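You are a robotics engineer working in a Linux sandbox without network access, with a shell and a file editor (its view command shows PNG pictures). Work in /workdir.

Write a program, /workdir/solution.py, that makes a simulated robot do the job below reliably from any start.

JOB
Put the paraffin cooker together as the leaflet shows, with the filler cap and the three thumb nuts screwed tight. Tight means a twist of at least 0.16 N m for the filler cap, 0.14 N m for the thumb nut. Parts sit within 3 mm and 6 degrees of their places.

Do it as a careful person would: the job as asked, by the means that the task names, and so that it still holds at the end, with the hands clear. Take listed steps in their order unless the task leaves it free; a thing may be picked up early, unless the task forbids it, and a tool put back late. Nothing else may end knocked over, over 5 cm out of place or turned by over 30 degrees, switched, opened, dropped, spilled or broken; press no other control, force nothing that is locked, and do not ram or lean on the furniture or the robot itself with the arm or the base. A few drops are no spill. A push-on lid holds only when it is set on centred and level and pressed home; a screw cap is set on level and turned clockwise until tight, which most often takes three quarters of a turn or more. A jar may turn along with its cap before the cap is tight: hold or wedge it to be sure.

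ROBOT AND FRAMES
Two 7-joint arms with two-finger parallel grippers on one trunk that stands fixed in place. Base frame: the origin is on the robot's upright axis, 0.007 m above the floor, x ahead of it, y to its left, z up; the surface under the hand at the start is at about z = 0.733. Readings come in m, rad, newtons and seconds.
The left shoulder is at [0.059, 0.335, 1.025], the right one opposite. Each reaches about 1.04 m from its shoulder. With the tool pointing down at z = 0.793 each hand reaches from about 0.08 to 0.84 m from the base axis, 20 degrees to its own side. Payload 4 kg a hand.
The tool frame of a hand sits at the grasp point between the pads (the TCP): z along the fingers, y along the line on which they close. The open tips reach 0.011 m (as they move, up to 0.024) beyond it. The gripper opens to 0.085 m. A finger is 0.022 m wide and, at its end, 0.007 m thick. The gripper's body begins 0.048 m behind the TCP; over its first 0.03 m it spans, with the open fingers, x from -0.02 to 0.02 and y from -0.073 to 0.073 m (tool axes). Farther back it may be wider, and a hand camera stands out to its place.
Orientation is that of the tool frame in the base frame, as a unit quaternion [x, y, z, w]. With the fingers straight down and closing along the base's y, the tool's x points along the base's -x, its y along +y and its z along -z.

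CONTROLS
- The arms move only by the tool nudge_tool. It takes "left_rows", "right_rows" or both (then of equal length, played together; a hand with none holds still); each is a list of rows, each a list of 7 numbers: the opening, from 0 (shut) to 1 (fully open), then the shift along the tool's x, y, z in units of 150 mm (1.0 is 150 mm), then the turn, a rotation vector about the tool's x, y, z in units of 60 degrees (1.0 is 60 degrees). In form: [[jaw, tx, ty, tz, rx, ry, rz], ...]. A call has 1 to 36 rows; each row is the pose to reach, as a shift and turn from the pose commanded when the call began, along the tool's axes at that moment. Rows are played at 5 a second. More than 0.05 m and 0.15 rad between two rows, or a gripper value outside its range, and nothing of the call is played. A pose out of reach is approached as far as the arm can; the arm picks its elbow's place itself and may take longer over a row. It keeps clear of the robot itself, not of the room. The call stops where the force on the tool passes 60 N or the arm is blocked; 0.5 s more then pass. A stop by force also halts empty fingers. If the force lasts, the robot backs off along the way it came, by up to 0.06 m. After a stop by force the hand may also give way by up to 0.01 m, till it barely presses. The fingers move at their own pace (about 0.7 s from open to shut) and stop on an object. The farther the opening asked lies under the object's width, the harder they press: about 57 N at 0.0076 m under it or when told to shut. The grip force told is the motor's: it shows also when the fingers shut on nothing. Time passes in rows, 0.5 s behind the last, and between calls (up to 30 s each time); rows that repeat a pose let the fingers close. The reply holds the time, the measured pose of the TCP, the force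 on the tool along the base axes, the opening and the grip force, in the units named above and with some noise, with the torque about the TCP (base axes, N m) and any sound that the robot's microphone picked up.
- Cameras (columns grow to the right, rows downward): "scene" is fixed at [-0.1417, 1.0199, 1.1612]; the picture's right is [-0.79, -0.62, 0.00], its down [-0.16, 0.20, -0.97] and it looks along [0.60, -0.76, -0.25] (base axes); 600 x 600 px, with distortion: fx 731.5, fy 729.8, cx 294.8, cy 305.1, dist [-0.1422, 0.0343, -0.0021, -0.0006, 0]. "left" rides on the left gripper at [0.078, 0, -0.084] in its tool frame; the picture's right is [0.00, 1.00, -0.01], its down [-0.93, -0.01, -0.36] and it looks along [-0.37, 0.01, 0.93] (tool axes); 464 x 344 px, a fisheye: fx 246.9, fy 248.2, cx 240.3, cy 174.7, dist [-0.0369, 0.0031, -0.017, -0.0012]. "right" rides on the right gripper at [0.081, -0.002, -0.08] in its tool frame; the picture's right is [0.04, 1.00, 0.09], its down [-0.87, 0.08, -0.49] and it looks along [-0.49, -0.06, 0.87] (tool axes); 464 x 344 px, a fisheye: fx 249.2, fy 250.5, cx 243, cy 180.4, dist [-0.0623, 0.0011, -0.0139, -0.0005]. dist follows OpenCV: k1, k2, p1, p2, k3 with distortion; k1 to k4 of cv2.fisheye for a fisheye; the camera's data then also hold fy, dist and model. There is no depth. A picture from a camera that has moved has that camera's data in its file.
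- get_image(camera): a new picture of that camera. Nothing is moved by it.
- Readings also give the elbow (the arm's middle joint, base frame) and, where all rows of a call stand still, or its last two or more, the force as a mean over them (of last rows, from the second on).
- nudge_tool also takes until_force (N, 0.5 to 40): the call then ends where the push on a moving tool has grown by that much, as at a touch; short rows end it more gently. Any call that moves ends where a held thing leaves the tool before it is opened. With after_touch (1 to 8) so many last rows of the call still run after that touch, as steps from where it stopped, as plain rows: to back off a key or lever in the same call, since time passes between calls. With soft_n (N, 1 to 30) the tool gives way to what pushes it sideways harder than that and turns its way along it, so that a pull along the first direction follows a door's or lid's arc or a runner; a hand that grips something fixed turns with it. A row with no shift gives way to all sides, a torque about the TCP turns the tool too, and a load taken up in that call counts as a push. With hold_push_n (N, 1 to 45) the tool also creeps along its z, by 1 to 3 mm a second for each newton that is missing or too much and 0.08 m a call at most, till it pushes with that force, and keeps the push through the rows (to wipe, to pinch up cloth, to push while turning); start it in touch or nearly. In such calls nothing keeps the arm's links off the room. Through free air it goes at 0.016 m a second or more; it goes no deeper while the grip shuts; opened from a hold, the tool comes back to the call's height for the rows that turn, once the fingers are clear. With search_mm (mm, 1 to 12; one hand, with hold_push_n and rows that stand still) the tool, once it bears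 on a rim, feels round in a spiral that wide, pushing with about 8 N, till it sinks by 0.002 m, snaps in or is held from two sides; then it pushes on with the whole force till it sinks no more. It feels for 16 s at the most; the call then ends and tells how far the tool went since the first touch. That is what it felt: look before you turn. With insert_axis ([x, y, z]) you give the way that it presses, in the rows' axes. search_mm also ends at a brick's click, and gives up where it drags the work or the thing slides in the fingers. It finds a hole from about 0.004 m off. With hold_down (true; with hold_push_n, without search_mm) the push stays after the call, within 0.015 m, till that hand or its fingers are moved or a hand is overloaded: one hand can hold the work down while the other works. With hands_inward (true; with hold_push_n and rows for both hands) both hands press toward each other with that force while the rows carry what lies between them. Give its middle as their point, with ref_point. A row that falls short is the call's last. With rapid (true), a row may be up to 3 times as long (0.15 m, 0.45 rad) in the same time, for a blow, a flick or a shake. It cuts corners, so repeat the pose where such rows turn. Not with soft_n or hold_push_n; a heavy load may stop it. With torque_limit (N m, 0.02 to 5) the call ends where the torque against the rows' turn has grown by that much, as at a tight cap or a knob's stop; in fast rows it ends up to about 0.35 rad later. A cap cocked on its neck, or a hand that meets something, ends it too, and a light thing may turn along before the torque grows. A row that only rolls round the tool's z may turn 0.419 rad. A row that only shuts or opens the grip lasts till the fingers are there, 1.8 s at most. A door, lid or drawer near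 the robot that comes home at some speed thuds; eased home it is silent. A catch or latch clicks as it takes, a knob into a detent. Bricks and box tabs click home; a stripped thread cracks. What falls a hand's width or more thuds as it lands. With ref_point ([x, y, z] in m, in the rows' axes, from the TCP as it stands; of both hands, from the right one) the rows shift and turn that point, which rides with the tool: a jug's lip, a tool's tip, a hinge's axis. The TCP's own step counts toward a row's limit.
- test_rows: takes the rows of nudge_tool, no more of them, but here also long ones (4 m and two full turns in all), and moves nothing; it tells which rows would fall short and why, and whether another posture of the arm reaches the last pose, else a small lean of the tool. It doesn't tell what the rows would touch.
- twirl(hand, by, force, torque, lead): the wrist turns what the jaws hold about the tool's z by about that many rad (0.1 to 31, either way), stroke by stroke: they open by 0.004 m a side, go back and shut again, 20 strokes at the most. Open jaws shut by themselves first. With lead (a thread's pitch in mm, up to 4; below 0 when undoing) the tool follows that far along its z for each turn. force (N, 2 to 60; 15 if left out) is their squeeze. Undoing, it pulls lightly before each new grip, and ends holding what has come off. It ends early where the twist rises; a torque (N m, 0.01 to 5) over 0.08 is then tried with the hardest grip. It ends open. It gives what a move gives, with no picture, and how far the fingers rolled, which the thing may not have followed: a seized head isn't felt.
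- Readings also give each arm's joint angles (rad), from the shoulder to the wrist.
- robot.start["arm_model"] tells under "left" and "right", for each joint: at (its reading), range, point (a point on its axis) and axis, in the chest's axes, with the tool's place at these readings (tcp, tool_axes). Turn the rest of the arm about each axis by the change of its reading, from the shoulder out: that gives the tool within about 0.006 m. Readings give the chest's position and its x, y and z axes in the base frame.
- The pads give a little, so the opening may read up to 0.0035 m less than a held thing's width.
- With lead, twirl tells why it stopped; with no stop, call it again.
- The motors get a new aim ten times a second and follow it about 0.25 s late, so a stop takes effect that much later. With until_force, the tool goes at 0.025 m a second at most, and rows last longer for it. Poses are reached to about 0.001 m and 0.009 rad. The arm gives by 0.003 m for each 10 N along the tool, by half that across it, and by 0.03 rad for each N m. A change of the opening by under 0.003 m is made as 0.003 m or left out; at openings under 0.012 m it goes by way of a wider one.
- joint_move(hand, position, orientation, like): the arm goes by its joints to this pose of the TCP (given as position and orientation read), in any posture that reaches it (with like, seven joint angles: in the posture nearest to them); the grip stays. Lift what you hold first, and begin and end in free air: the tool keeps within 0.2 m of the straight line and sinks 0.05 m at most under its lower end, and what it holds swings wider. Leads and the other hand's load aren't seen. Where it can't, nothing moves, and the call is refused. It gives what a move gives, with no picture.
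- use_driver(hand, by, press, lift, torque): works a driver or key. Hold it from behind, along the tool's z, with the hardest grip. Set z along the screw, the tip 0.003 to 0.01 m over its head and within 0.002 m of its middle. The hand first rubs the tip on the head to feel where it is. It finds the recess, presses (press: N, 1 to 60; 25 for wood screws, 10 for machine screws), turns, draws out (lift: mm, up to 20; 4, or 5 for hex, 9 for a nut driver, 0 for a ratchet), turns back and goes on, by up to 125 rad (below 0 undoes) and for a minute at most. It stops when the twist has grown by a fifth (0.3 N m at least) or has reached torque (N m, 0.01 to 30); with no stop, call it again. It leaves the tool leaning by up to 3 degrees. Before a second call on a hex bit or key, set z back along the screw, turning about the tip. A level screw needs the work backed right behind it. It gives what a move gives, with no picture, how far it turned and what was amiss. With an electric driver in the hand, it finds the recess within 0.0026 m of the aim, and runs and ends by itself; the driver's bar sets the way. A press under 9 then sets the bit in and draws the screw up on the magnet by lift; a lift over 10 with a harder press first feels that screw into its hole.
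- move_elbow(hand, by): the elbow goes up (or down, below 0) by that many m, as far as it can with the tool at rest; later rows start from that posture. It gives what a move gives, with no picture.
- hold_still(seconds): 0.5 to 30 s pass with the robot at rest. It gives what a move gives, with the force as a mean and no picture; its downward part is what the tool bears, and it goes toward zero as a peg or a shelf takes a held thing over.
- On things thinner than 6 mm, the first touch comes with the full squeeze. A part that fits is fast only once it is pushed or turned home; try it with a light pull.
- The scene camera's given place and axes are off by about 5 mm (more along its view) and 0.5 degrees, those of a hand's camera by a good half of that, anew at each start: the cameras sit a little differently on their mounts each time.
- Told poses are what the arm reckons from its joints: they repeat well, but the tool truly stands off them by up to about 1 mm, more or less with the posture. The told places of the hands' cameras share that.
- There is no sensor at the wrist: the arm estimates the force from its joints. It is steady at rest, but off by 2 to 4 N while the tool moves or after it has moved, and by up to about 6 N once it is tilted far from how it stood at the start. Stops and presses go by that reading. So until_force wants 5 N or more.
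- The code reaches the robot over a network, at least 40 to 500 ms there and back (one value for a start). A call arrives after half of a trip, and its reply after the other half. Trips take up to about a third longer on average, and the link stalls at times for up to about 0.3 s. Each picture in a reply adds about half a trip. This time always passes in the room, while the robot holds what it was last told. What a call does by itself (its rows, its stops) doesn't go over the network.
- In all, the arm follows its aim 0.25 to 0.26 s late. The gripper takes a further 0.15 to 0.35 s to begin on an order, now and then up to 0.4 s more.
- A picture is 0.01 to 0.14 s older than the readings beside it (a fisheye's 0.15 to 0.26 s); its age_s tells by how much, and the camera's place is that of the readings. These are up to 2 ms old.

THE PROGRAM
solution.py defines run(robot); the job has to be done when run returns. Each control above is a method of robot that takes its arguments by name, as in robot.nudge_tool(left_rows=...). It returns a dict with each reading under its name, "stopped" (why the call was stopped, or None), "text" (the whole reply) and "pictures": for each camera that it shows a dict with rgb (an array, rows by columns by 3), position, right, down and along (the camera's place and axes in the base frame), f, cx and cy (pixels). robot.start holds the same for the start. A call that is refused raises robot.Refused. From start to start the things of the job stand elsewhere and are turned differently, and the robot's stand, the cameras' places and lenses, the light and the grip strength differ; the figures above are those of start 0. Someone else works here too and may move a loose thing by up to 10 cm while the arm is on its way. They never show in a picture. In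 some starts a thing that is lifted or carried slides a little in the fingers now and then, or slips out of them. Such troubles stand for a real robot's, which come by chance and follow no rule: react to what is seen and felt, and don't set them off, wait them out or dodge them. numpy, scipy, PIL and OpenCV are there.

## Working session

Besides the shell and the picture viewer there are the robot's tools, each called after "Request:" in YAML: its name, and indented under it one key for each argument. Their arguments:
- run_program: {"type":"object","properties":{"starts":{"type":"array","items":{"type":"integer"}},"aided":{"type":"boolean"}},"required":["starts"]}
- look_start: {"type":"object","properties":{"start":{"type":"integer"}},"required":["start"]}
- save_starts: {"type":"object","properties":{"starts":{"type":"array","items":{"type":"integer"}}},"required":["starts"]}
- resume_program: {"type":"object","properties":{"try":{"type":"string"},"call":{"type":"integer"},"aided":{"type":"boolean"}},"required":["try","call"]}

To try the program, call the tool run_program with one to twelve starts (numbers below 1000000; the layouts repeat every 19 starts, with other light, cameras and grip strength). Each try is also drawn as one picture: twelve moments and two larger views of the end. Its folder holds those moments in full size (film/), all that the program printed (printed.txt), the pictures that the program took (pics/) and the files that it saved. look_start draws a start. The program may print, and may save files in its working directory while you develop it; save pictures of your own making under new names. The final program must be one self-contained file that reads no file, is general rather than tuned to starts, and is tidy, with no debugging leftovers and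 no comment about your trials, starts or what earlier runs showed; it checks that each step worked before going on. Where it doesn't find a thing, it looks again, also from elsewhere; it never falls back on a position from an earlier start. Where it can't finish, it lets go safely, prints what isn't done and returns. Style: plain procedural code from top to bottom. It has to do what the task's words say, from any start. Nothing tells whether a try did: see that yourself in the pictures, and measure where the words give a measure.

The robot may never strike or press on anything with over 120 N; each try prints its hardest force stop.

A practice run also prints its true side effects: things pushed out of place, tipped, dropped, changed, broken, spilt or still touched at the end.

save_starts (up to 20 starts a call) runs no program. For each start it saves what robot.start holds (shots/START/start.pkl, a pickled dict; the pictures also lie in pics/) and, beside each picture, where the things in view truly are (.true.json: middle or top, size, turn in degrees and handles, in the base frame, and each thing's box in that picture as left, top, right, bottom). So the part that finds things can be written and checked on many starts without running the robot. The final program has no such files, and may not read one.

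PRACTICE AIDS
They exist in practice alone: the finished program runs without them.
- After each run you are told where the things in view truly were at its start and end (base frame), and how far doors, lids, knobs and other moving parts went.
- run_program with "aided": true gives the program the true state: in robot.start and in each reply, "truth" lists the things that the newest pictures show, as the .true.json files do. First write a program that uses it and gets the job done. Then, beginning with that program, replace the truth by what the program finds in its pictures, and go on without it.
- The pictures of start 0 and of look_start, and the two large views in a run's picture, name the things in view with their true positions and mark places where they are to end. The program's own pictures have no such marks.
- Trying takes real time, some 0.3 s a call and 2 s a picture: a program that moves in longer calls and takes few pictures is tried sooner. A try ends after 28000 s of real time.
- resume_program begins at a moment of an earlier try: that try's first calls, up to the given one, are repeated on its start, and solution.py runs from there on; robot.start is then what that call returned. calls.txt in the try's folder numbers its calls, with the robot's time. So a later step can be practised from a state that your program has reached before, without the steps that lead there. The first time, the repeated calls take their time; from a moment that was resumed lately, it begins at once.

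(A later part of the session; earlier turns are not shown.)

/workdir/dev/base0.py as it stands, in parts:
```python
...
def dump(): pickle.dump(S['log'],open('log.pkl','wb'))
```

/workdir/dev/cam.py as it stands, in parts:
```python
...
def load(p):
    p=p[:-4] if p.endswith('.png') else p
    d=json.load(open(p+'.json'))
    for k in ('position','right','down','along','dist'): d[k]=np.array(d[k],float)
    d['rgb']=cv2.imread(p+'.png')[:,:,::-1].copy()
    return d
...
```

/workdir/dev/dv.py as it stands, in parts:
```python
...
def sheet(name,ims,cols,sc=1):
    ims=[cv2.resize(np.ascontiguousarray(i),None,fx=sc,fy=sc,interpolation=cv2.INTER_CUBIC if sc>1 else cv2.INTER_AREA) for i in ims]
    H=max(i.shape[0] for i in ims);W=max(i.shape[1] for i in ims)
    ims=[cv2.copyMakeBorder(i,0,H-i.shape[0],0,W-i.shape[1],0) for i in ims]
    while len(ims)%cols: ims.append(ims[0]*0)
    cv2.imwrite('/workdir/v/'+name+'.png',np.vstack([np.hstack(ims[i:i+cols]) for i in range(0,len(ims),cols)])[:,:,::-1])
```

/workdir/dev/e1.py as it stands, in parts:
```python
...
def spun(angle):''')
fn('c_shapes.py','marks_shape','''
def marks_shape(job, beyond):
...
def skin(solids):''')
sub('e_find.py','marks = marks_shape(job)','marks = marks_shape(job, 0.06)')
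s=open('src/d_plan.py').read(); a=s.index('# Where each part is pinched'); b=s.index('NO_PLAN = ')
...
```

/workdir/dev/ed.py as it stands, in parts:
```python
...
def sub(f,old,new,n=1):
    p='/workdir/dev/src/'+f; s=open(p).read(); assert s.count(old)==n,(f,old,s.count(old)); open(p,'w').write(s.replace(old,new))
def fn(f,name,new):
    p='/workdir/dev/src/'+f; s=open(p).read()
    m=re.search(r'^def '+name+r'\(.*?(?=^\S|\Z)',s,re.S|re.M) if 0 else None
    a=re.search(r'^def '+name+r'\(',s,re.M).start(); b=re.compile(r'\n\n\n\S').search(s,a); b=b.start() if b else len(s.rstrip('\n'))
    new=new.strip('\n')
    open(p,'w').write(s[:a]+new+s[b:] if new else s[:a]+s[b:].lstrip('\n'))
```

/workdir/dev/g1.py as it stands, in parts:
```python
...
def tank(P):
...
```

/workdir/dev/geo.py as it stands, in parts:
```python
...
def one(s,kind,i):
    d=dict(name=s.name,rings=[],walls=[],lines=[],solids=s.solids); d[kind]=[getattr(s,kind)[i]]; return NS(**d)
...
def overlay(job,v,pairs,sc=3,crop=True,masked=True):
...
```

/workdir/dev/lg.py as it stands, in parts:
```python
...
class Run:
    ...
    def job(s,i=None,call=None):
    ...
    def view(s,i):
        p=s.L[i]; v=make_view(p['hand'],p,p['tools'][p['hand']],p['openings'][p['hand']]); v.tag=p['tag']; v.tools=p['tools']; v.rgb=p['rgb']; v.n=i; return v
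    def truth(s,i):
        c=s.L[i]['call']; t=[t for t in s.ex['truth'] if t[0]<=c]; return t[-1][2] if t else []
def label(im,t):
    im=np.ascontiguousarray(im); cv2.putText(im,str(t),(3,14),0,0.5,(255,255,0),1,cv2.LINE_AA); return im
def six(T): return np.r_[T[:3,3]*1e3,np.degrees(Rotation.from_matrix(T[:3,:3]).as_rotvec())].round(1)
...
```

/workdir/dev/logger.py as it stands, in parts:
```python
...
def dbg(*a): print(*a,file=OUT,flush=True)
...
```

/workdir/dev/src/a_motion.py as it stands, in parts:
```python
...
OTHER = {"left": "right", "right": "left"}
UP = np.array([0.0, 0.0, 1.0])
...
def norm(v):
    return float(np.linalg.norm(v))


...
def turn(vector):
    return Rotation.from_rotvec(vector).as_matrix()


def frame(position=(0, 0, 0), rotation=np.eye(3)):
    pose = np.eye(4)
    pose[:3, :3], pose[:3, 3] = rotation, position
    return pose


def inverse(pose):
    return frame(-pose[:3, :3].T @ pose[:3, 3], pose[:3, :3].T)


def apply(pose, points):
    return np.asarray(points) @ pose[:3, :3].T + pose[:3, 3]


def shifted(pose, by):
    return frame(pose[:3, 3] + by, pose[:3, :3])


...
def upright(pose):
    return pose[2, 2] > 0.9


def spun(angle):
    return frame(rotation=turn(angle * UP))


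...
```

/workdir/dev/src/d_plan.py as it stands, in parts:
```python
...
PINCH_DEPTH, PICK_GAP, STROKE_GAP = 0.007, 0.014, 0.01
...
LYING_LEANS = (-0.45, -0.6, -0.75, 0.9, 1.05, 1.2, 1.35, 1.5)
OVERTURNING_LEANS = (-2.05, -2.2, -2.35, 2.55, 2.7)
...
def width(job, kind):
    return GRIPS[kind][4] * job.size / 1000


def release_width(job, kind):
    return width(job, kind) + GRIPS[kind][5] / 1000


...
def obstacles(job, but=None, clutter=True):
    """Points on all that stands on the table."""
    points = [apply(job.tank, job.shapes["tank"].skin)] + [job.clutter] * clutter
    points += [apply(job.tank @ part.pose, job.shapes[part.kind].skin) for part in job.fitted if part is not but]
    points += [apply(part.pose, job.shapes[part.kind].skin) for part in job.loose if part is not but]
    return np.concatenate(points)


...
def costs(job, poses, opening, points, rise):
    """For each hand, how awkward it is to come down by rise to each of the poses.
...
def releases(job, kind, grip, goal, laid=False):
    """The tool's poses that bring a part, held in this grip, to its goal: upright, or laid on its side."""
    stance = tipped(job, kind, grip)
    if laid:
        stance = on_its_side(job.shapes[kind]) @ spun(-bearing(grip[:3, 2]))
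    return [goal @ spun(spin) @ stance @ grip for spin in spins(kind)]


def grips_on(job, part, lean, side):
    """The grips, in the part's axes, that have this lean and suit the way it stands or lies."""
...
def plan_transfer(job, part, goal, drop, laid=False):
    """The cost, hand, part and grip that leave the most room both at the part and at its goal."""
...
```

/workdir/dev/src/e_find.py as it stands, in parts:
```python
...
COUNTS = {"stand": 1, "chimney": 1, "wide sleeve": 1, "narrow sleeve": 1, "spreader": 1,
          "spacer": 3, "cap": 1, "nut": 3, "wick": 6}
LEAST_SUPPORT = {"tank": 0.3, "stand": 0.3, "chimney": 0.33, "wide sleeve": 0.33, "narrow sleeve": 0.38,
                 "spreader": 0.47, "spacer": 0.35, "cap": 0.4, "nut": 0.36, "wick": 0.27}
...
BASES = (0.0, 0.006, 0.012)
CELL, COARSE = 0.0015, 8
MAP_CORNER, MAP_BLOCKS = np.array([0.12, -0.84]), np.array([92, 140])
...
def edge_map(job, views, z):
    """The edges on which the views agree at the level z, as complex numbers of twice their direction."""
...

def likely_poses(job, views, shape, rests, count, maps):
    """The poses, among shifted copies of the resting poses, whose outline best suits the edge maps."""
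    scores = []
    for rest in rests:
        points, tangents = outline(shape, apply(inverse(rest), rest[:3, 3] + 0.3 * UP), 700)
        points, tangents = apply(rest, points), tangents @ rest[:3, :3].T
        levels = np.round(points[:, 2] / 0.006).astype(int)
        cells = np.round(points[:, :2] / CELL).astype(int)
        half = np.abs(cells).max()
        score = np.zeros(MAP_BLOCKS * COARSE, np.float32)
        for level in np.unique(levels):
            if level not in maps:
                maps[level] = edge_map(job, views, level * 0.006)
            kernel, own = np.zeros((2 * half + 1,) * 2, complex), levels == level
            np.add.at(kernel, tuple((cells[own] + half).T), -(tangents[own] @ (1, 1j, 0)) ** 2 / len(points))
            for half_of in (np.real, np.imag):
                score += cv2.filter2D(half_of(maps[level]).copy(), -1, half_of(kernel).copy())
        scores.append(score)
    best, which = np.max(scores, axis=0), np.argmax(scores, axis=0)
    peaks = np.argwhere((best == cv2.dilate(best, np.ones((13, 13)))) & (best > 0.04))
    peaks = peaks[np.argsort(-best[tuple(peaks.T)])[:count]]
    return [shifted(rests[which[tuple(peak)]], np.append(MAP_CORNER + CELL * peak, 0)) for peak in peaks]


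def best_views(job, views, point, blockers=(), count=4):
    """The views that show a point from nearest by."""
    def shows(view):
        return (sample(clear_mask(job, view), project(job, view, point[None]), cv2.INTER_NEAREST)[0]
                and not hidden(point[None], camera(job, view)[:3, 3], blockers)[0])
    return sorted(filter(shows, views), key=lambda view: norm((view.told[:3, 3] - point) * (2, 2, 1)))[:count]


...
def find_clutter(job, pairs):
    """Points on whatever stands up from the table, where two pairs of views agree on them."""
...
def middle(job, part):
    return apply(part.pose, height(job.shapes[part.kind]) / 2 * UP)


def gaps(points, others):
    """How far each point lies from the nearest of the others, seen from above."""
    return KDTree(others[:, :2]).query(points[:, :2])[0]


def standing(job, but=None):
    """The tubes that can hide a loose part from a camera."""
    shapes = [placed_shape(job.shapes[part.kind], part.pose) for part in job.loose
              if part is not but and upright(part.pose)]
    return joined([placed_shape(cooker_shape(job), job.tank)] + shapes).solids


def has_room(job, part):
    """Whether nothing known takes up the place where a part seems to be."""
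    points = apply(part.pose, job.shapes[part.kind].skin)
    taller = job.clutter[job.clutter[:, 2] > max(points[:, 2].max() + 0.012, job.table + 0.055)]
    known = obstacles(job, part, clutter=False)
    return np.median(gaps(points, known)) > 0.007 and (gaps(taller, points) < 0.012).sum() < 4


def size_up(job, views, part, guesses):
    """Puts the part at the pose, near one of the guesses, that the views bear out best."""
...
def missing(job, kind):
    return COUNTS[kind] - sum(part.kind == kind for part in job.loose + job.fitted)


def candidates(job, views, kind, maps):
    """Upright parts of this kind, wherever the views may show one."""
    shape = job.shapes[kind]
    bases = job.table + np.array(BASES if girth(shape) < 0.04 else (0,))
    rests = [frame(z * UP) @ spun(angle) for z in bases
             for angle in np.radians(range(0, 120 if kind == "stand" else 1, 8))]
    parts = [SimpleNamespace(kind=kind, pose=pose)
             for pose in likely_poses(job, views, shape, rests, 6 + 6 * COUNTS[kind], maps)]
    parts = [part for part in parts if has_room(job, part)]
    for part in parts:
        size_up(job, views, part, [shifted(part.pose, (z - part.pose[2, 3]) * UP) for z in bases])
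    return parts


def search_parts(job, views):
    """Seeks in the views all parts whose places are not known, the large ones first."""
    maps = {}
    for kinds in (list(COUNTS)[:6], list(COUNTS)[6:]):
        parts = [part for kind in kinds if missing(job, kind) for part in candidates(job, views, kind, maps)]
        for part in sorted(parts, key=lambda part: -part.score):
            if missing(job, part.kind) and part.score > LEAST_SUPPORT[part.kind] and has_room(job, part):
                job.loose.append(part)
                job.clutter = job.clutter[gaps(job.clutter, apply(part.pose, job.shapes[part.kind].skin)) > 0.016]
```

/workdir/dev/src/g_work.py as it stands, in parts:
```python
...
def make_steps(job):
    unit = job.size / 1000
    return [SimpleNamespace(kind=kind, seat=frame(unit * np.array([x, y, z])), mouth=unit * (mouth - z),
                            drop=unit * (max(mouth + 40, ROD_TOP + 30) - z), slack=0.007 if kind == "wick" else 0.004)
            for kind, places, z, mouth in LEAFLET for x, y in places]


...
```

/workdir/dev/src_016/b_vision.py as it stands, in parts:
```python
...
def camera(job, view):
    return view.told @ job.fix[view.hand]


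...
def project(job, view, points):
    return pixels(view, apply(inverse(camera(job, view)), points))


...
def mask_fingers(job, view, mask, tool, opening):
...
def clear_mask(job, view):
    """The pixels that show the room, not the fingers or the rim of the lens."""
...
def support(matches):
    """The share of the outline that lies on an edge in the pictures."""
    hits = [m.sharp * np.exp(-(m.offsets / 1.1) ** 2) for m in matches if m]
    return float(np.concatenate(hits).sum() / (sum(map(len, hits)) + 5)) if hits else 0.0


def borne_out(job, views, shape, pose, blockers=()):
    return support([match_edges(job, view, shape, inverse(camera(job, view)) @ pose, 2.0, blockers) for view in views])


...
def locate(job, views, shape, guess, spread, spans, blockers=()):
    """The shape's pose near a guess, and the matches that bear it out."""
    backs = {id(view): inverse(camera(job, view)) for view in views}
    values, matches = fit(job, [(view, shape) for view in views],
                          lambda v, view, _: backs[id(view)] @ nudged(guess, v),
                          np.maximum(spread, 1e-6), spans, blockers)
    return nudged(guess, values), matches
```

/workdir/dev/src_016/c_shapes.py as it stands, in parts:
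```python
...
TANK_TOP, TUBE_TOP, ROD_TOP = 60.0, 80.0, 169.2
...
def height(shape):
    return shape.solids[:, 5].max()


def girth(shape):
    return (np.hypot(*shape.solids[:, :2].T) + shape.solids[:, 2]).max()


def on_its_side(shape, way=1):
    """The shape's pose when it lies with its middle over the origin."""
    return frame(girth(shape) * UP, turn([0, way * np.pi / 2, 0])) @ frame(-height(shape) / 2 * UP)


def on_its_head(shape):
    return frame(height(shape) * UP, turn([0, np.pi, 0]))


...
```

```bash
cd /workdir/dev; python - <<'E'
from ed import *
fn('c_shapes.py','on_its_side','''
def on_its_side(shape):
    """The shape's pose when it lies with its middle over the origin."""
    return frame(girth(shape) * UP, turn([0, np.pi / 2, 0])) @ frame(-height(shape) / 2 * UP)
''')
fn('e_find.py','has_room','''
def has_room(job, part):
    """Whether nothing known takes up the place where a part seems to be."""
    points = apply(part.pose, job.shapes[part.kind].skin)
    taller = job.clutter[job.clutter[:, 2] > max(points[:, 2].max() + 0.012, job.table + 0.055)]
    known = obstacles(job, part, clutter=False)
    known = known[known[:, 2] > min(points[:, 2].min() + 0.004, job.table + 0.075)]
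    return np.median(gaps(points, known)) > 0.006 and (gaps(taller, points) < 0.012).sum() < 4
''')
fn('e_find.py','size_up','''
def freedom(part):
    """How far a loose part may be turned, about the base axes, from where it is thought to be."""
    if abs(part.pose[2, 2]) > 0.9:
        return 0, 0, 0.06 * (part.kind == "stand")
    return 0.03, 0.03, 0.06


def size_up(job, views, part, guesses):
    """Puts the part at the pose, near one of the guesses, that the views bear out best."""
    shape, blockers = job.shapes[part.kind], standing(job, part)
    views = best_views(job, views, middle(job, part) + 0.01 * UP, blockers, 5)
    tries = [locate(job, views, shape, guess, (0.002, 0.002, 0.002, *freedom(part)), (3, 2, 1.5), blockers)
             for guess in guesses]
    part.score, part.pose = max(((support(matches), pose) for pose, matches in tries), key=lambda t: t[0])
''')
fn('e_find.py','candidates','''
def stances(job, shape, fallen):
    """Groups of poses over the origin in which a part may rest: as it was laid out, or after a fall."""
    small = girth(shape) < 0.04
    if not fallen:
        return [[frame((job.table + z) * UP) @ spun(angle) for z in BASES[:3 if small else 1]
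                 for angle in np.radians(range(0, 120 if shape.name == "stand" else 1, 8))]]
    floors = [frame((job.table + z * job.size / 1000) * UP) for z in (0, TANK_TOP)[:1 + small]]
    angles = np.radians(range(0, 360, 10) if shape.name in ("wick", "nut") else range(0, 180, 5))
    groups = [[floor] for floor in floors]
    if shape.name not in ("stand", "spreader"):
        groups += [[floor @ spun(angle) @ on_its_side(shape) for angle in angles] for floor in floors]
    return groups + [[floor @ on_its_head(shape)] for floor in floors if shape.name == "nut"]


def candidates(job, views, kind, maps, fallen):
    """Parts of this kind, wherever the views may show one."""
    shape, parts = job.shapes[kind], []
    for rests in stances(job, shape, fallen):
        on_tank = apply(rests[0], shape.skin)[:, 2].min() > job.table + 0.03
        for pose in likely_poses(job, views, shape, rests, 6 + 6 * COUNTS[kind], maps, 0.105 if on_tank else 2):
            part = SimpleNamespace(kind=kind, pose=pose)
            if has_room(job, part):
                size_up(job, views, part, [shifted(pose, (z - pose[2, 3]) * UP) for z in {rest[2, 3] for rest in rests}])
                parts.append(part)
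    return parts
''')
fn('e_find.py','search_parts','''
def search_parts(job, views):
    """Seeks in the views all parts whose places are not known: the large ones first, fallen ones last."""
    maps, kinds, doubtful = {}, list(COUNTS), []
    for group, fallen in ((kinds[:6], False), (kinds[6:], False), (kinds, True)):
        doubtful += [part for kind in group if missing(job, kind) for part in candidates(job, views, kind, maps, fallen)]
        job.debug = list(doubtful)
        parts, doubtful = sorted(doubtful, key=lambda part: -part.score), []
        for part in parts:
            if part.score < LEAST_SUPPORT[part.kind] + (0 if fallen else 0.06):
                doubtful.append(part)
            elif missing(job, part.kind) and has_room(job, part):
                job.loose.append(part)
                job.clutter = job.clutter[gaps(job.clutter, apply(part.pose, job.shapes[part.kind].skin)) > 0.016]
''')
sub('e_find.py','''def likely_poses(job, views, shape, rests, count, maps):
    """The poses, among shifted copies of the resting poses, whose outline best suits the edge maps."""''','''def likely_poses(job, views, shape, rests, count, maps, within=2.0):
    """Among shifted copies of the resting poses, within so far of the tank, those that best suit the edge maps."""''')
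sub('e_find.py','''    peaks = peaks[np.argsort(''','''    peaks = peaks[np.linalg.norm(MAP_CORNER + CELL * peaks - job.tank[:2, 3], axis=1) < within]
    peaks = peaks[np.argsort(''')
E
cat > d6.py <<'E'
from lg import *
import time
ims=[]
for a in sys.argv[2:]:
    r,i=a.split(':'); i=int(i); R=Run(r); t0=time.time()
    idx=[k for k in range(i,len(R.L)) if 'survey' in R.L[k]['tag']][:36]
    V=[R.view(k) for k in idx]; job=R.job(idx[-1]+(8 if i==0 else 1) if idx[-1]+1<len(R.L) else -1)
    job.loose=[]; job.clutter=find_clutter(job,[V[i:i+2] for i in range(35) if i%6<5])
    job.clutter=job.clutter[gaps(job.clutter,obstacles(job,clutter=False))>0.02]
    search_parts(job,V)
    print('==',a,round(time.time()-t0),'s missing',{k:missing(job,k) for k in COUNTS if missing(job,k)})
    T={(t['name'],tuple(t['centre']),t['tilt']) for k in idx for t in R.truth(k) if t['tilt']>10}; print('  true',T)
    kinds={p.kind for p in job.debug if not upright(p.pose)}
    for kind in kinds:
        for p in [p for p in sorted(job.debug,key=lambda p:-p.score) if p.kind==kind and (not upright(p.pose) and any(p is q for q in job.loose) or not any(p is q for q in job.loose) and has_room(job,p))][:4]:
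            c=middle(job,p); print('  ',kind,'*' if any(p is q for q in job.loose) else ' ',c.round(3),p.pose[:3,2].round(2),'%.2f'%p.score)
            v=best_views(job,V,c+0.01*UP,(),3)[0]; w=40 if kind in('nut','cap','wick') else 100
            ims.append(label(cv2.resize(cv2.getRectSubPix(v.rgb,(w+10,w+10),tuple(map(float,project(job,v,c)))),(150,150),interpolation=cv2.INTER_CUBIC),'%s %.2f'%(kind[:6],p.score)))
    pickle.dump(job,open(f'/tmp/job_{r}_{i}.pkl','wb'))
sheet(sys.argv[1],ims,8)
E
export OMP_NUM_THREADS=1; (python d6.py a 015_start50:74 016_start70:147 > /tmp/o1 2>&1 &  python d6.py b 015_start54:139 015_start49:0 > /tmp/o2 2>&1; wait; cat /tmp/o1 /tmp/o2)
```

```text
== 015_start50:74 23 s missing {}
  true {('wick', (0.637, -0.234, 0.752), 90)}
   wick * [ 0.637 -0.234  0.752] [-0.88 -0.47  0.  ] 0.37
   wick   [0.91  0.275 0.752] [-0.5   0.87  0.  ] 0.23
   wick   [0.773 0.516 0.752] [ 0.49 -0.87 -0.  ] 0.21
   wick   [0.838 0.401 0.752] [-0.49  0.87  0.  ] 0.20
== 016_start70:147 24 s missing {}
  true {('wick', (0.617, -0.102, 0.744), 90)}
   wick * [ 0.616 -0.1    0.745] [0.77 0.64 0.  ] 0.30
   wick   [0.946 0.096 0.743] [ 0.18  0.98 -0.  ] 0.18
   wick   [0.955 0.151 0.743] [-0.18 -0.98  0.  ] 0.17
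   wick   [0.973 0.255 0.743] [-0.18 -0.98 -0.  ] 0.17
== 015_start54:139 25 s missing {'wick': 1}
  true {('wick', (0.596, -0.271, 0.749), 90), ('wick', (0.692, 0.014, 0.83), 78)}
   wick   [ 0.598 -0.272  0.748] [-0.34 -0.94 -0.  ] 0.23
   wick   [1.001 0.277 0.776] [ 0. -0.  1.] 0.21
   wick   [0.978 0.032 0.749] [-0.  1.  0.] 0.17
   wick   [ 0.518 -0.319  0.762] [ 0. -0.  1.] 0.17
== 015_start49:0 24 s missing {'wick': 1}
  true {('wick', (0.398, -0.237, 0.744), 90)}
   wick   [ 0.397 -0.237  0.743] [ 0.2  -0.98 -0.01] 0.25
   wick   [0.624 0.599 0.742] [-0.49 -0.87 -0.  ] 0.19
   wick   [ 0.44  -0.169  0.742] [-0.14  0.99 -0.01] 0.18
   wick   [ 0.433 -0.121  0.742] [-0.14  0.99 -0.  ] 0.18
```

```bash
cd /workdir/dev; cat > d7.py <<'E'
from lg import *
ims=[]
for a in sys.argv[1:]:
    r,i=a.split(':'); i=int(i); R=Run(r)
    idx=[k for k in range(i,len(R.L)) if 'survey' in R.L[k]['tag']][:36]
    V=[R.view(k) for k in idx]; job=pickle.load(open(f'/tmp/job_{r}_{i}.pkl','rb'))
    p=max((p for p in job.debug if not upright(p.pose)),key=lambda p:p.score)
    sh=job.shapes[p.kind]
    for v in best_views(job,V,middle(job,p)+0.01*UP,standing(job,p),5)[:4]:
        ims.append(label(overlay(job,v,[(sh,inverse(camera(job,v))@p.pose)],sc=5),'%.2f'%borne_out(job,[v],sh,p.pose)))
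sheet('a',ims,4)
E
python d7.py 015_start50:74 016_start70:147 015_start54:139 015_start49:0
```

```text
(no output)
```

View /workdir/v/a.png

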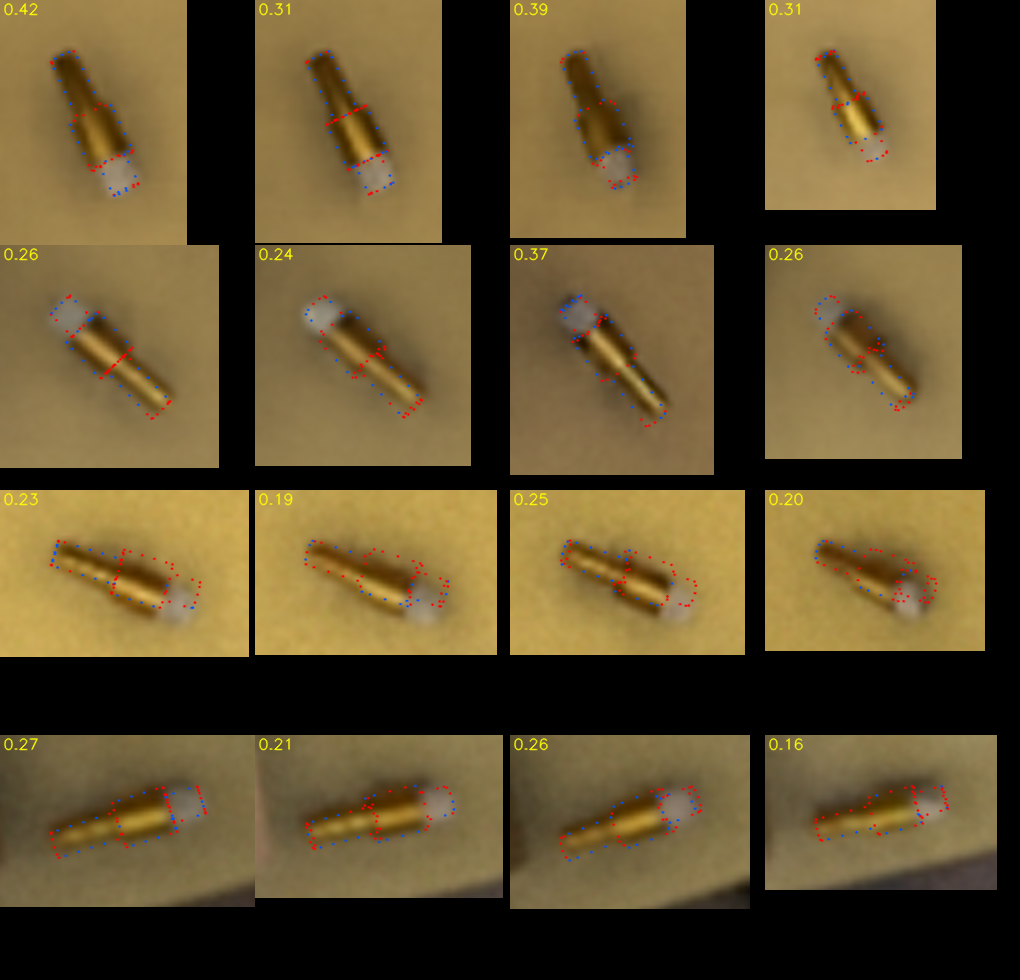

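```bash
cd /workdir/dev; grep -n "^== \|TROUBLE" ../runs/016_start72/dbg.txt | tail -8; python - <<'E'
from lg import *
R=Run('016_start72'); job=R.job(call=max(R.ex['states']))
p=[p for p in job.loose if p.kind=='wick'][0]; c=middle(job,p); print(six(p.pose),job.table,six(job.tank))
for q in job.loose: print(q.kind,(q.pose[:3,3]-p.pose[:3,3]).round(3),round(norm((q.pose[:3,3]-c)[:2])-girth(job.shapes[q.kind]),3)) if norm((q.pose[:3,3]-c)[:2])<0.2 else 0
V=[R.view(i) for i in range(len(R.L)-36,len(R.L))]
vs=best_views(job,V,c,standing(job,p),6)
sheet('a',[vs[0].rgb,vs[3].rgb],2,1.3)
E
```

```text
296:== take_stock 462 180
298:== fit_part 536 216 wick
299:TROUBLE in fit_part no hand gets at the wick
300:== let_go 536 216
302:== take_stock 538 216
304:== fit_part 612 252 wick
305:TROUBLE in fit_part no hand gets at the wick
306:== let_go 612 252
[ 657.8 -344.4  742.7   -0.     0.    -0. ] 0.742480246211707 [ 629.4   -0.7  742.5    0.    -0.  -168.5]
wide sleeve [-0.024 -0.068 -0.   ] 0.023
chimney [-0.037  0.083  0.001] 0.03
wick [0. 0. 0.] -0.006
```

View /workdir/v/a.png

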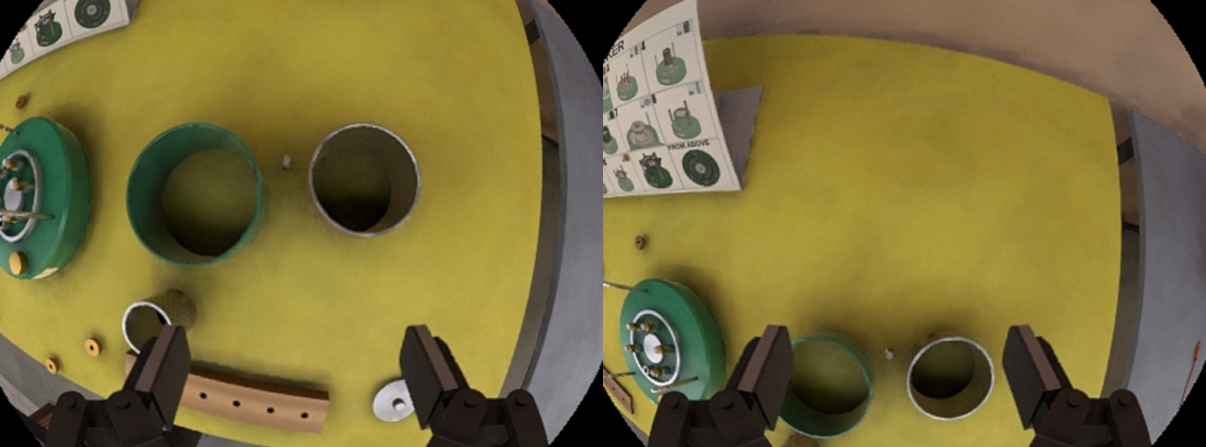

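```bash
cd /workdir/dev; python - <<'E'
from lg import *
ims=[]
for r in ('016_start72','015_start44'):
    R=Run(r); job=R.job(44); V=[R.view(i) for i in range(36)]
    E=np.max([np.abs(cv2.blur(edge_map(job,V,job.table+z).view('f4').reshape(736,1120,2),(2,2)).view('c8')[...,0]) for z in (0,0.012,0.024)],0)
    E0=np.max([np.abs(edge_map(job,V,job.table+z)) for z in (0,0.012,0.024)],0)
    im=np.dstack([np.uint8(np.clip(E0*400,0,255))]*3); im[E0>0.3]=(255,0,0)
    for p in job.clutter: cv2.circle(im,tuple(np.int32((p[:2]-MAP_CORNER)/CELL)[::-1].tolist()),1,(0,255,0),-1)
    ims.append(im[::-1,::-1][60:680,60:-60])
sheet('a',ims,1,0.9)
E
```

```text
(no output)
```

View /workdir/v/a.png

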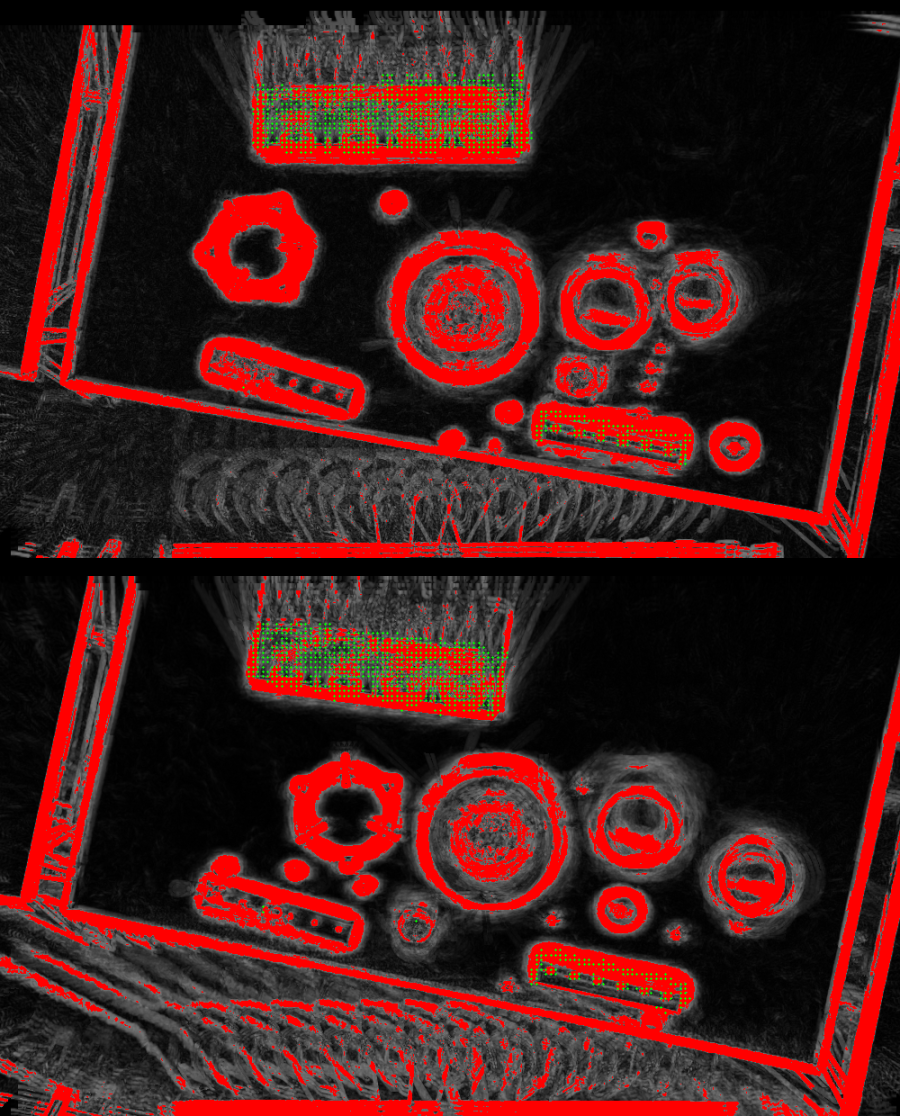

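```bash
cd /workdir/dev; cat > p3.py <<'E'
from lg import *
import time
rng=np.random.default_rng(int(sys.argv[1])); kind=sys.argv[2]; n={'wick':6,'spacer':13,'nut':17,'cap':0,'narrow sleeve':7,'wide sleeve':8,'chimney':9}[kind]
flip=len(sys.argv)>3
for r in ('016_start58','016_start64','015_start39','015_start43','015_start48','015_start52'):
    R=Run(r); job=[j for j in (R.job(call=c) for c in sorted(R.ex['states'])[:-1]) if len(j.fitted)==n][0]
    step=make_steps(job)[n]; part=[p for p in job.loose if p.kind==kind][0]; home=part.pose[:3,3].copy(); sh=job.shapes[kind]; out=[]
    while len(out)<10:
        c=home+(job.tank[:3,3]-home)*rng.random()+rng.normal(size=3)*0.05; c[2]=job.table
        part.pose=frame(c)@spun(rng.random()*6.28)@(on_its_head(sh) if flip else on_its_side(sh))
        g=gaps(apply(part.pose,sh.skin),obstacles(job,part)).min()
        if g<0.006 or norm((c-job.tank[:3,3])[:2])<0.11: continue
        t=time.time()
        pl=plan_transfer(job,part,frame(c),0.06,True) if flip else plan_transfer(job,part,job.tank@step.seat,step.drop)
        if pl[0]<np.inf: out.append('%.0f:%.1f/%.1f'%(g*1e3,pl[0],np.arccos(-pl[3][2,2])*np.sign(pl[3][2,0])))
        else:
            pts=obstacles(job,part); tk=gv=0
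            for lean in OVERTURNING_LEANS if flip else LYING_LEANS:
                G=grips_on(job,part,lean,1)
                if G:
                    tk+=np.isfinite(costs(job,part.pose@G,width(job,kind)+PICK_GAP,pts,.11)).any()
                    gv+=np.isfinite(costs(job,releases(job,kind,G[0],shifted(frame(c) if flip else job.tank@step.seat,.003*UP),flip),release_width(job,kind),pts,step.drop)).any()
            out.append('%.0f:X%d%d'%(g*1e3,tk,gv))
    print(r[-2:],kind,job.tank[:2,3].round(2),*out)
E
export OMP_NUM_THREADS=1; (python p3.py 1 wick; python p3.py 1 nut; python p3.py 1 cap; python p3.py 1 'wide sleeve') > /tmp/o1 2>&1 & (python p3.py 1 spacer; python p3.py 1 nut f; python p3.py 1 'narrow sleeve'; python p3.py 1 chimney) > /tmp/o2 2>&1; wait; cat /tmp/o1 /tmp/o2
```

```text
58 wick [ 0.55 -0.07] 43:X17 40:X07 57:8.9/1.4 20:X07 83:2.5/-0.6 59:3.7/1.4 68:3.7/1.4 63:3.3/1.1 29:X17 20:3.3/-0.6
64 wick [ 0.71 -0.04] 18:X07 50:2.6/0.9 43:2.7/0.9 60:2.8/-0.7 21:6.4/0.9 28:2.9/-0.8 44:X07 13:X07 35:2.7/0.9 10:14.8/-0.6
Traceback (most recent call last):
  File "/workdir/dev/p3.py", line 14, in <module>
    pl=plan_transfer(job,part,frame(c),0.06,True) if flip else plan_transfer(job,part,job.tank@step.seat,step.drop)
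                                                               ~~~~~~~~~~~~~^^^^^^^^^^^^^^^^^^^^^^^^^^^^^^^^^^^^^^^
  File "/workdir/dev/src/d_plan.py", line 130, in plan_transfer
    take = costs(job, part.pose @ grips, width(job, kind) + PICK_GAP, points, 0.11)
  File "/workdir/dev/src/d_plan.py", line 86, in costs
    return result + job.setbacks * job.chance.random(result.shape)
                    ^^^^^^^^^^^^
AttributeError: 'types.SimpleNamespace' object has no attribute 'setbacks'
58 nut [ 0.55 -0.06] 104:1.9/-0.8 41:1.0/1.1 84:2.0/0.9 55:7.8/1.5 28:X08 45:X08 100:4.3/1.5 152:X08 62:1.1/1.1 42:1.0/1.1
64 nut [ 0.71 -0.04] 117:1.9/-0.8 89:1.1/1.5 20:X08 81:1.9/1.4 15:2.0/1.1 80:1.3/1.2 74:X08 92:1.6/1.2 35:1.9/1.2 58:2.9/-0.8
Traceback (most recent call last):
  File "/workdir/dev/p3.py", line 14, in <module>
    pl=plan_transfer(job,part,frame(c),0.06,True) if flip else plan_transfer(job,part,job.tank@step.seat,step.drop)
                                                               ~~~~~~~~~~~~~^^^^^^^^^^^^^^^^^^^^^^^^^^^^^^^^^^^^^^^
  File "/workdir/dev/src/d_plan.py", line 130, in plan_transfer
    take = costs(job, part.pose @ grips, width(job, kind) + PICK_GAP, points, 0.11)
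  File "/workdir/dev/src/d_plan.py", line 86, in costs
    return result + job.setbacks * job.chance.random(result.shape)
                    ^^^^^^^^^^^^
AttributeError: 'types.SimpleNamespace' object has no attribute 'setbacks'
58 cap [ 0.54 -0.07] 56:X28 72:3.0/1.2 27:X18 40:X28 7:X08 8:X08 41:X08 66:X18 48:X28 27:X08
64 cap [ 0.71 -0.04] 9:2.7/1.5 13:X08 34:X08 42:2.6/1.2 13:X08 36:2.8/-0.8 34:2.5/1.4 7:X08 18:X08 15:X08
Traceback (most recent call last):
  File "/workdir/dev/p3.py", line 14, in <module>
    pl=plan_transfer(job,part,frame(c),0.06,True) if flip else plan_transfer(job,part,job.tank@step.seat,step.drop)
                                                               ~~~~~~~~~~~~~^^^^^^^^^^^^^^^^^^^^^^^^^^^^^^^^^^^^^^^
  File "/workdir/dev/src/d_plan.py", line 130, in plan_transfer
    take = costs(job, part.pose @ grips, width(job, kind) + PICK_GAP, points, 0.11)
  File "/workdir/dev/src/d_plan.py", line 86, in costs
    return result + job.setbacks * job.chance.random(result.shape)
                    ^^^^^^^^^^^^
AttributeError: 'types.SimpleNamespace' object has no attribute 'setbacks'
58 wide sleeve [ 0.55 -0.07] 29:3.6/1.5 17:X08 33:3.6/0.9 26:3.9/1.4 49:4.3/-0.8 14:3.4/1.5 33:3.9/-0.4 98:X08 22:3.7/1.5 99:3.9/-0.5
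64 wide sleeve [ 0.71 -0.04] 21:5.7/1.4 18:X08 12:5.7/1.4 84:6.1/-0.4 23:5.9/1.1 16:6.0/-0.6 14:X08 14:6.0/-0.8 8:6.9/1.4 95:X08
Traceback (most recent call last):
  File "/workdir/dev/p3.py", line 14, in <module>
    pl=plan_transfer(job,part,frame(c),0.06,True) if flip else plan_transfer(job,part,job.tank@step.seat,step.drop)
                                                               ~~~~~~~~~~~~~^^^^^^^^^^^^^^^^^^^^^^^^^^^^^^^^^^^^^^^
  File "/workdir/dev/src/d_plan.py", line 130, in plan_transfer
    take = costs(job, part.pose @ grips, width(job, kind) + PICK_GAP, points, 0.11)
  File "/workdir/dev/src/d_plan.py", line 86, in costs
    return result + job.setbacks * job.chance.random(result.shape)
                    ^^^^^^^^^^^^
AttributeError: 'types.SimpleNamespace' object has no attribute 'setbacks'
58 spacer [ 0.55 -0.07] 17:3.9/-0.8 60:3.2/0.9 30:4.0/-0.8 16:X08 19:X08 44:9.8/1.2 29:3.3/0.9 50:4.5/0.9 19:3.5/0.9 9:10.9/1.5
64 spacer [ 0.71 -0.04] 77:1.7/1.2 27:1.9/1.1 34:7.4/1.1 33:2.8/-0.8 28:1.6/1.4 24:8.0/0.9 61:2.4/-0.8 12:1.4/1.5 10:X08 20:2.5/-0.6
Traceback (most recent call last):
  File "/workdir/dev/p3.py", line 14, in <module>
    pl=plan_transfer(job,part,frame(c),0.06,True) if flip else plan_transfer(job,part,job.tank@step.seat,step.drop)
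                                                               ~~~~~~~~~~~~~^^^^^^^^^^^^^^^^^^^^^^^^^^^^^^^^^^^^^^^
  File "/workdir/dev/src/d_plan.py", line 130, in plan_transfer
    take = costs(job, part.pose @ grips, width(job, kind) + PICK_GAP, points, 0.11)
  File "/workdir/dev/src/d_plan.py", line 86, in costs
    return result + job.setbacks * job.chance.random(result.shape)
                    ^^^^^^^^^^^^
AttributeError: 'types.SimpleNamespace' object has no attribute 'setbacks'
58 nut [ 0.55 -0.06] 102:0.7/-2.2 37:0.9/2.6 86:0.8/-2.3 57:0.9/-2.2 29:1.2/-2.2 44:1.1/2.5 97:0.7/-2.2 153:0.8/-2.4 63:0.7/-2.2 43:0.8/-2.3
64 nut [ 0.71 -0.04] 118:1.1/-2.2 89:1.1/-2.2 20:1.7/2.5 83:1.3/-2.2 13:2.2/-2.2 76:0.8/-2.2 70:1.0/2.5 90:1.0/-2.2 35:1.4/2.5 56:1.3/2.5
Traceback (most recent call last):
  File "/workdir/dev/p3.py", line 14, in <module>
    pl=plan_transfer(job,part,frame(c),0.06,True) if flip else plan_transfer(job,part,job.tank@step.seat,step.drop)
       ~~~~~~~~~~~~~^^^^^^^^^^^^^^^^^^^^^^^^^^^^^
  File "/workdir/dev/src/d_plan.py", line 130, in plan_transfer
    take = costs(job, part.pose @ grips, width(job, kind) + PICK_GAP, points, 0.11)
  File "/workdir/dev/src/d_plan.py", line 86, in costs
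    return result + job.setbacks * job.chance.random(result.shape)
                    ^^^^^^^^^^^^
AttributeError: 'types.SimpleNamespace' object has no attribute 'setbacks'
58 narrow sleeve [ 0.55 -0.06] 36:1.6/-0.6 7:3.3/-0.4 33:2.4/-0.6 14:2.2/-0.6 37:5.8/1.4 56:3.4/-0.8 34:2.4/1.4 11:2.0/-0.6 22:3.6/1.4 50:X08
64 narrow sleeve [ 0.71 -0.04] 18:2.6/-0.6 59:2.3/-0.6 69:3.1/1.4 23:4.8/1.4 23:2.5/-0.6 14:2.3/-0.6 11:2.5/-0.6 20:2.7/1.4 35:3.9/1.4 43:3.0/-0.5
Traceback (most recent call last):
  File "/workdir/dev/p3.py", line 14, in <module>
    pl=plan_transfer(job,part,frame(c),0.06,True) if flip else plan_transfer(job,part,job.tank@step.seat,step.drop)
                                                               ~~~~~~~~~~~~~^^^^^^^^^^^^^^^^^^^^^^^^^^^^^^^^^^^^^^^
  File "/workdir/dev/src/d_plan.py", line 130, in plan_transfer
    take = costs(job, part.pose @ grips, width(job, kind) + PICK_GAP, points, 0.11)
  File "/workdir/dev/src/d_plan.py", line 86, in costs
    return result + job.setbacks * job.chance.random(result.shape)
                    ^^^^^^^^^^^^
AttributeError: 'types.SimpleNamespace' object has no attribute 'setbacks'
58 chimney [ 0.55 -0.07] 23:5.1/1.4 21:2.9/-0.4 7:2.7/0.9 46:2.9/-0.6 65:3.0/1.2 26:4.9/1.4 48:2.9/-0.4 57:X07 59:3.1/0.9 18:3.0/0.9
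64 chimney [ 0.71 -0.04] 26:X07 51:4.1/-0.8 27:4.0/-0.7 30:2.9/1.1 12:X07 19:3.4/0.9 30:X07 13:X07 66:3.4/-0.6 133:3.9/-0.6
Traceback (most recent call last):
  File "/workdir/dev/p3.py", line 14, in <module>
    pl=plan_transfer(job,part,frame(c),0.06,True) if flip else plan_transfer(job,part,job.tank@step.seat,step.drop)
                                                               ~~~~~~~~~~~~~^^^^^^^^^^^^^^^^^^^^^^^^^^^^^^^^^^^^^^^
  File "/workdir/dev/src/d_plan.py", line 130, in plan_transfer
    take = costs(job, part.pose @ grips, width(job, kind) + PICK_GAP, points, 0.11)
  File "/workdir/dev/src/d_plan.py", line 86, in costs
    return result + job.setbacks * job.chance.random(result.shape)
                    ^^^^^^^^^^^^
AttributeError: 'types.SimpleNamespace' object has no attribute 'setbacks'
```

```bash
cd /workdir/runs; python - <<'E'
import re,glob,numpy as np
D={}
for f in glob.glob('016_*/dbg.txt'):
    prev=''
    for l in open(f):
        if l.startswith('== '): prev=l.split()[1] if 'seek' not in l and 'inspect' not in l else prev
        m=re.match(r'\s+look_at_seat (.*) \[\d+, \d+\] \[(.*?)\] ([\d.]+)',l)
        if m: D.setdefault(m[1]+'/'+prev,[]).append([*map(float,m[2].split()),float(m[3])])
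for k,v in D.items():
    v=np.array(v); print(k,len(v),'lat %.1f'%np.hypot(v[:,0],v[:,1]).max(),'z',v[:,2].min(),v[:,2].max(),'tilt %.1f'%np.hypot(v[:,3],v[:,4]).max(),'sup',np.sort(v[:,6])[:3])
E
grep -h "INSPECTED\|ALARM" 016_*/dbg.txt | grep -v nut | cut -c1-90; grep -h check_around 016_*/dbg.txt | awk '{print $2,$(NF-2),$NF}' | sort -k2 -n | head -8 | tr '\n' ';'
```

```text
cap/put 8 lat 1.0 z -0.3 0.8 tilt 1.2 sup [0.63 0.65 0.65]
cap/screw 5 lat 1.1 z -2.4 -1.2 tilt 1.8 sup [0.64 0.65 0.66]
wick/put 40 lat 0.4 z -0.4 0.4 tilt 0.6 sup [0.36 0.39 0.39]
narrow sleeve/put 5 lat 3.1 z -1.2 0.1 tilt 2.0 sup [0.6  0.62 0.66]
wide sleeve/put 5 lat 2.7 z -0.1 0.8 tilt 1.3 sup [0.58 0.6  0.6 ]
chimney/put 5 lat 1.6 z -0.9 1.0 tilt 1.7 sup [0.29 0.5  0.52]
spreader/put 4 lat 1.0 z -0.7 0.2 tilt 0.5 sup [0.78 0.79 0.81]
spacer/put 12 lat 1.8 z -1.8 -0.5 tilt 0.6 sup [0.57 0.61 0.64]
stand/put 4 lat 1.3 z -0.9 -0.1 tilt 0.2 sup [0.65 0.65 0.66]
nut/put 10 lat 0.9 z -2.6 0.1 tilt 1.2 sup [0.64 0.65 0.66]
nut/screw 7 lat 2.7 z -0.7 1.1 tilt 1.2 sup [0.07 0.64 0.68]
cap/turn_tank 2 lat 1.2 z -1.9 -1.0 tilt 0.8 sup [0.64 0.71]
nut/turn_tank 1 lat 0.5 z -0.3 -0.3 tilt 0.8 sup [0.73]
   INSPECTED spacer 256 [-0.6 0 3.3 0 1.4 -0.4] 35s
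   INSPECTED spacer 260 [-0.1 0.9 -0.4 -0.6 -0.2 -0.5] 36s
   INSPECTED spacer 264 [0.4 -0.3 0.1 0 0.1 1.0] 34s
   INSPECTED cap 73 [0.1 0.3 0.7 -0.4 -0.4 -0.3] 37s
   INSPECTED spreader 80 [-0.3 0.2 -0.5 0.9 0.2 0.4] 29s
   INSPECTED spreader 73 [0 0.8 1.4 -0.7 0.1 0.3] 31s
   INSPECTED wick 80 [-0.5 -0.1 -1.0 0.2 -3.1 0.8] 30s
   INSPECTED wick 87 [-0.1 -0.3 -4.0 0.6 2.4 -0.1] 30s
   INSPECTED wick 94 [-0.4 -0.2 -4.3 0.3 -2.5 -0.5] 28s
   INSPECTED spacer 101 [0.4 0.6 0.6 -0.1 0.1 0.9] 31s
   INSPECTED spacer 108 [0.6 0.4 0 0 0 1.5] 33s
   INSPECTED narrow sleeve 115 [0.3 0 -0.1 0.1 0.5 -0.1] 36s
chimney 0.00 [0];narrow 0.00 [0];narrow 0.00 [0];spreader 0.00 [0];spreader 0.00 [0];spreader 0.00 [0];tank 0.00 [0];wide 0.00 [0];
```

```bash
cd /workdir/dev; cat > s6.py <<'E'
from lg import *
ims=[]
for a in sys.argv[1:]:
    r,ii=a.split(':'); R=Run(r)
    for i in map(int,ii.split(',')):
        for k in (i,i+1):
            v=R.view(k); job=R.job(k); h=OTHER[v.hand]; part=job.held[h]
            mask_fingers(job,v,clear_mask(job,v),v.tools[h],R.L[k]['openings'][h])
            ims.append(label(overlay(job,v,[(job.shapes[part.kind],inverse(camera(job,v))@v.tools[h]@part.pose)],sc=4),k))
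sheet('a',ims,6)
E
python s6.py 016_start63:80,87,94
```

```text
(no output)
```

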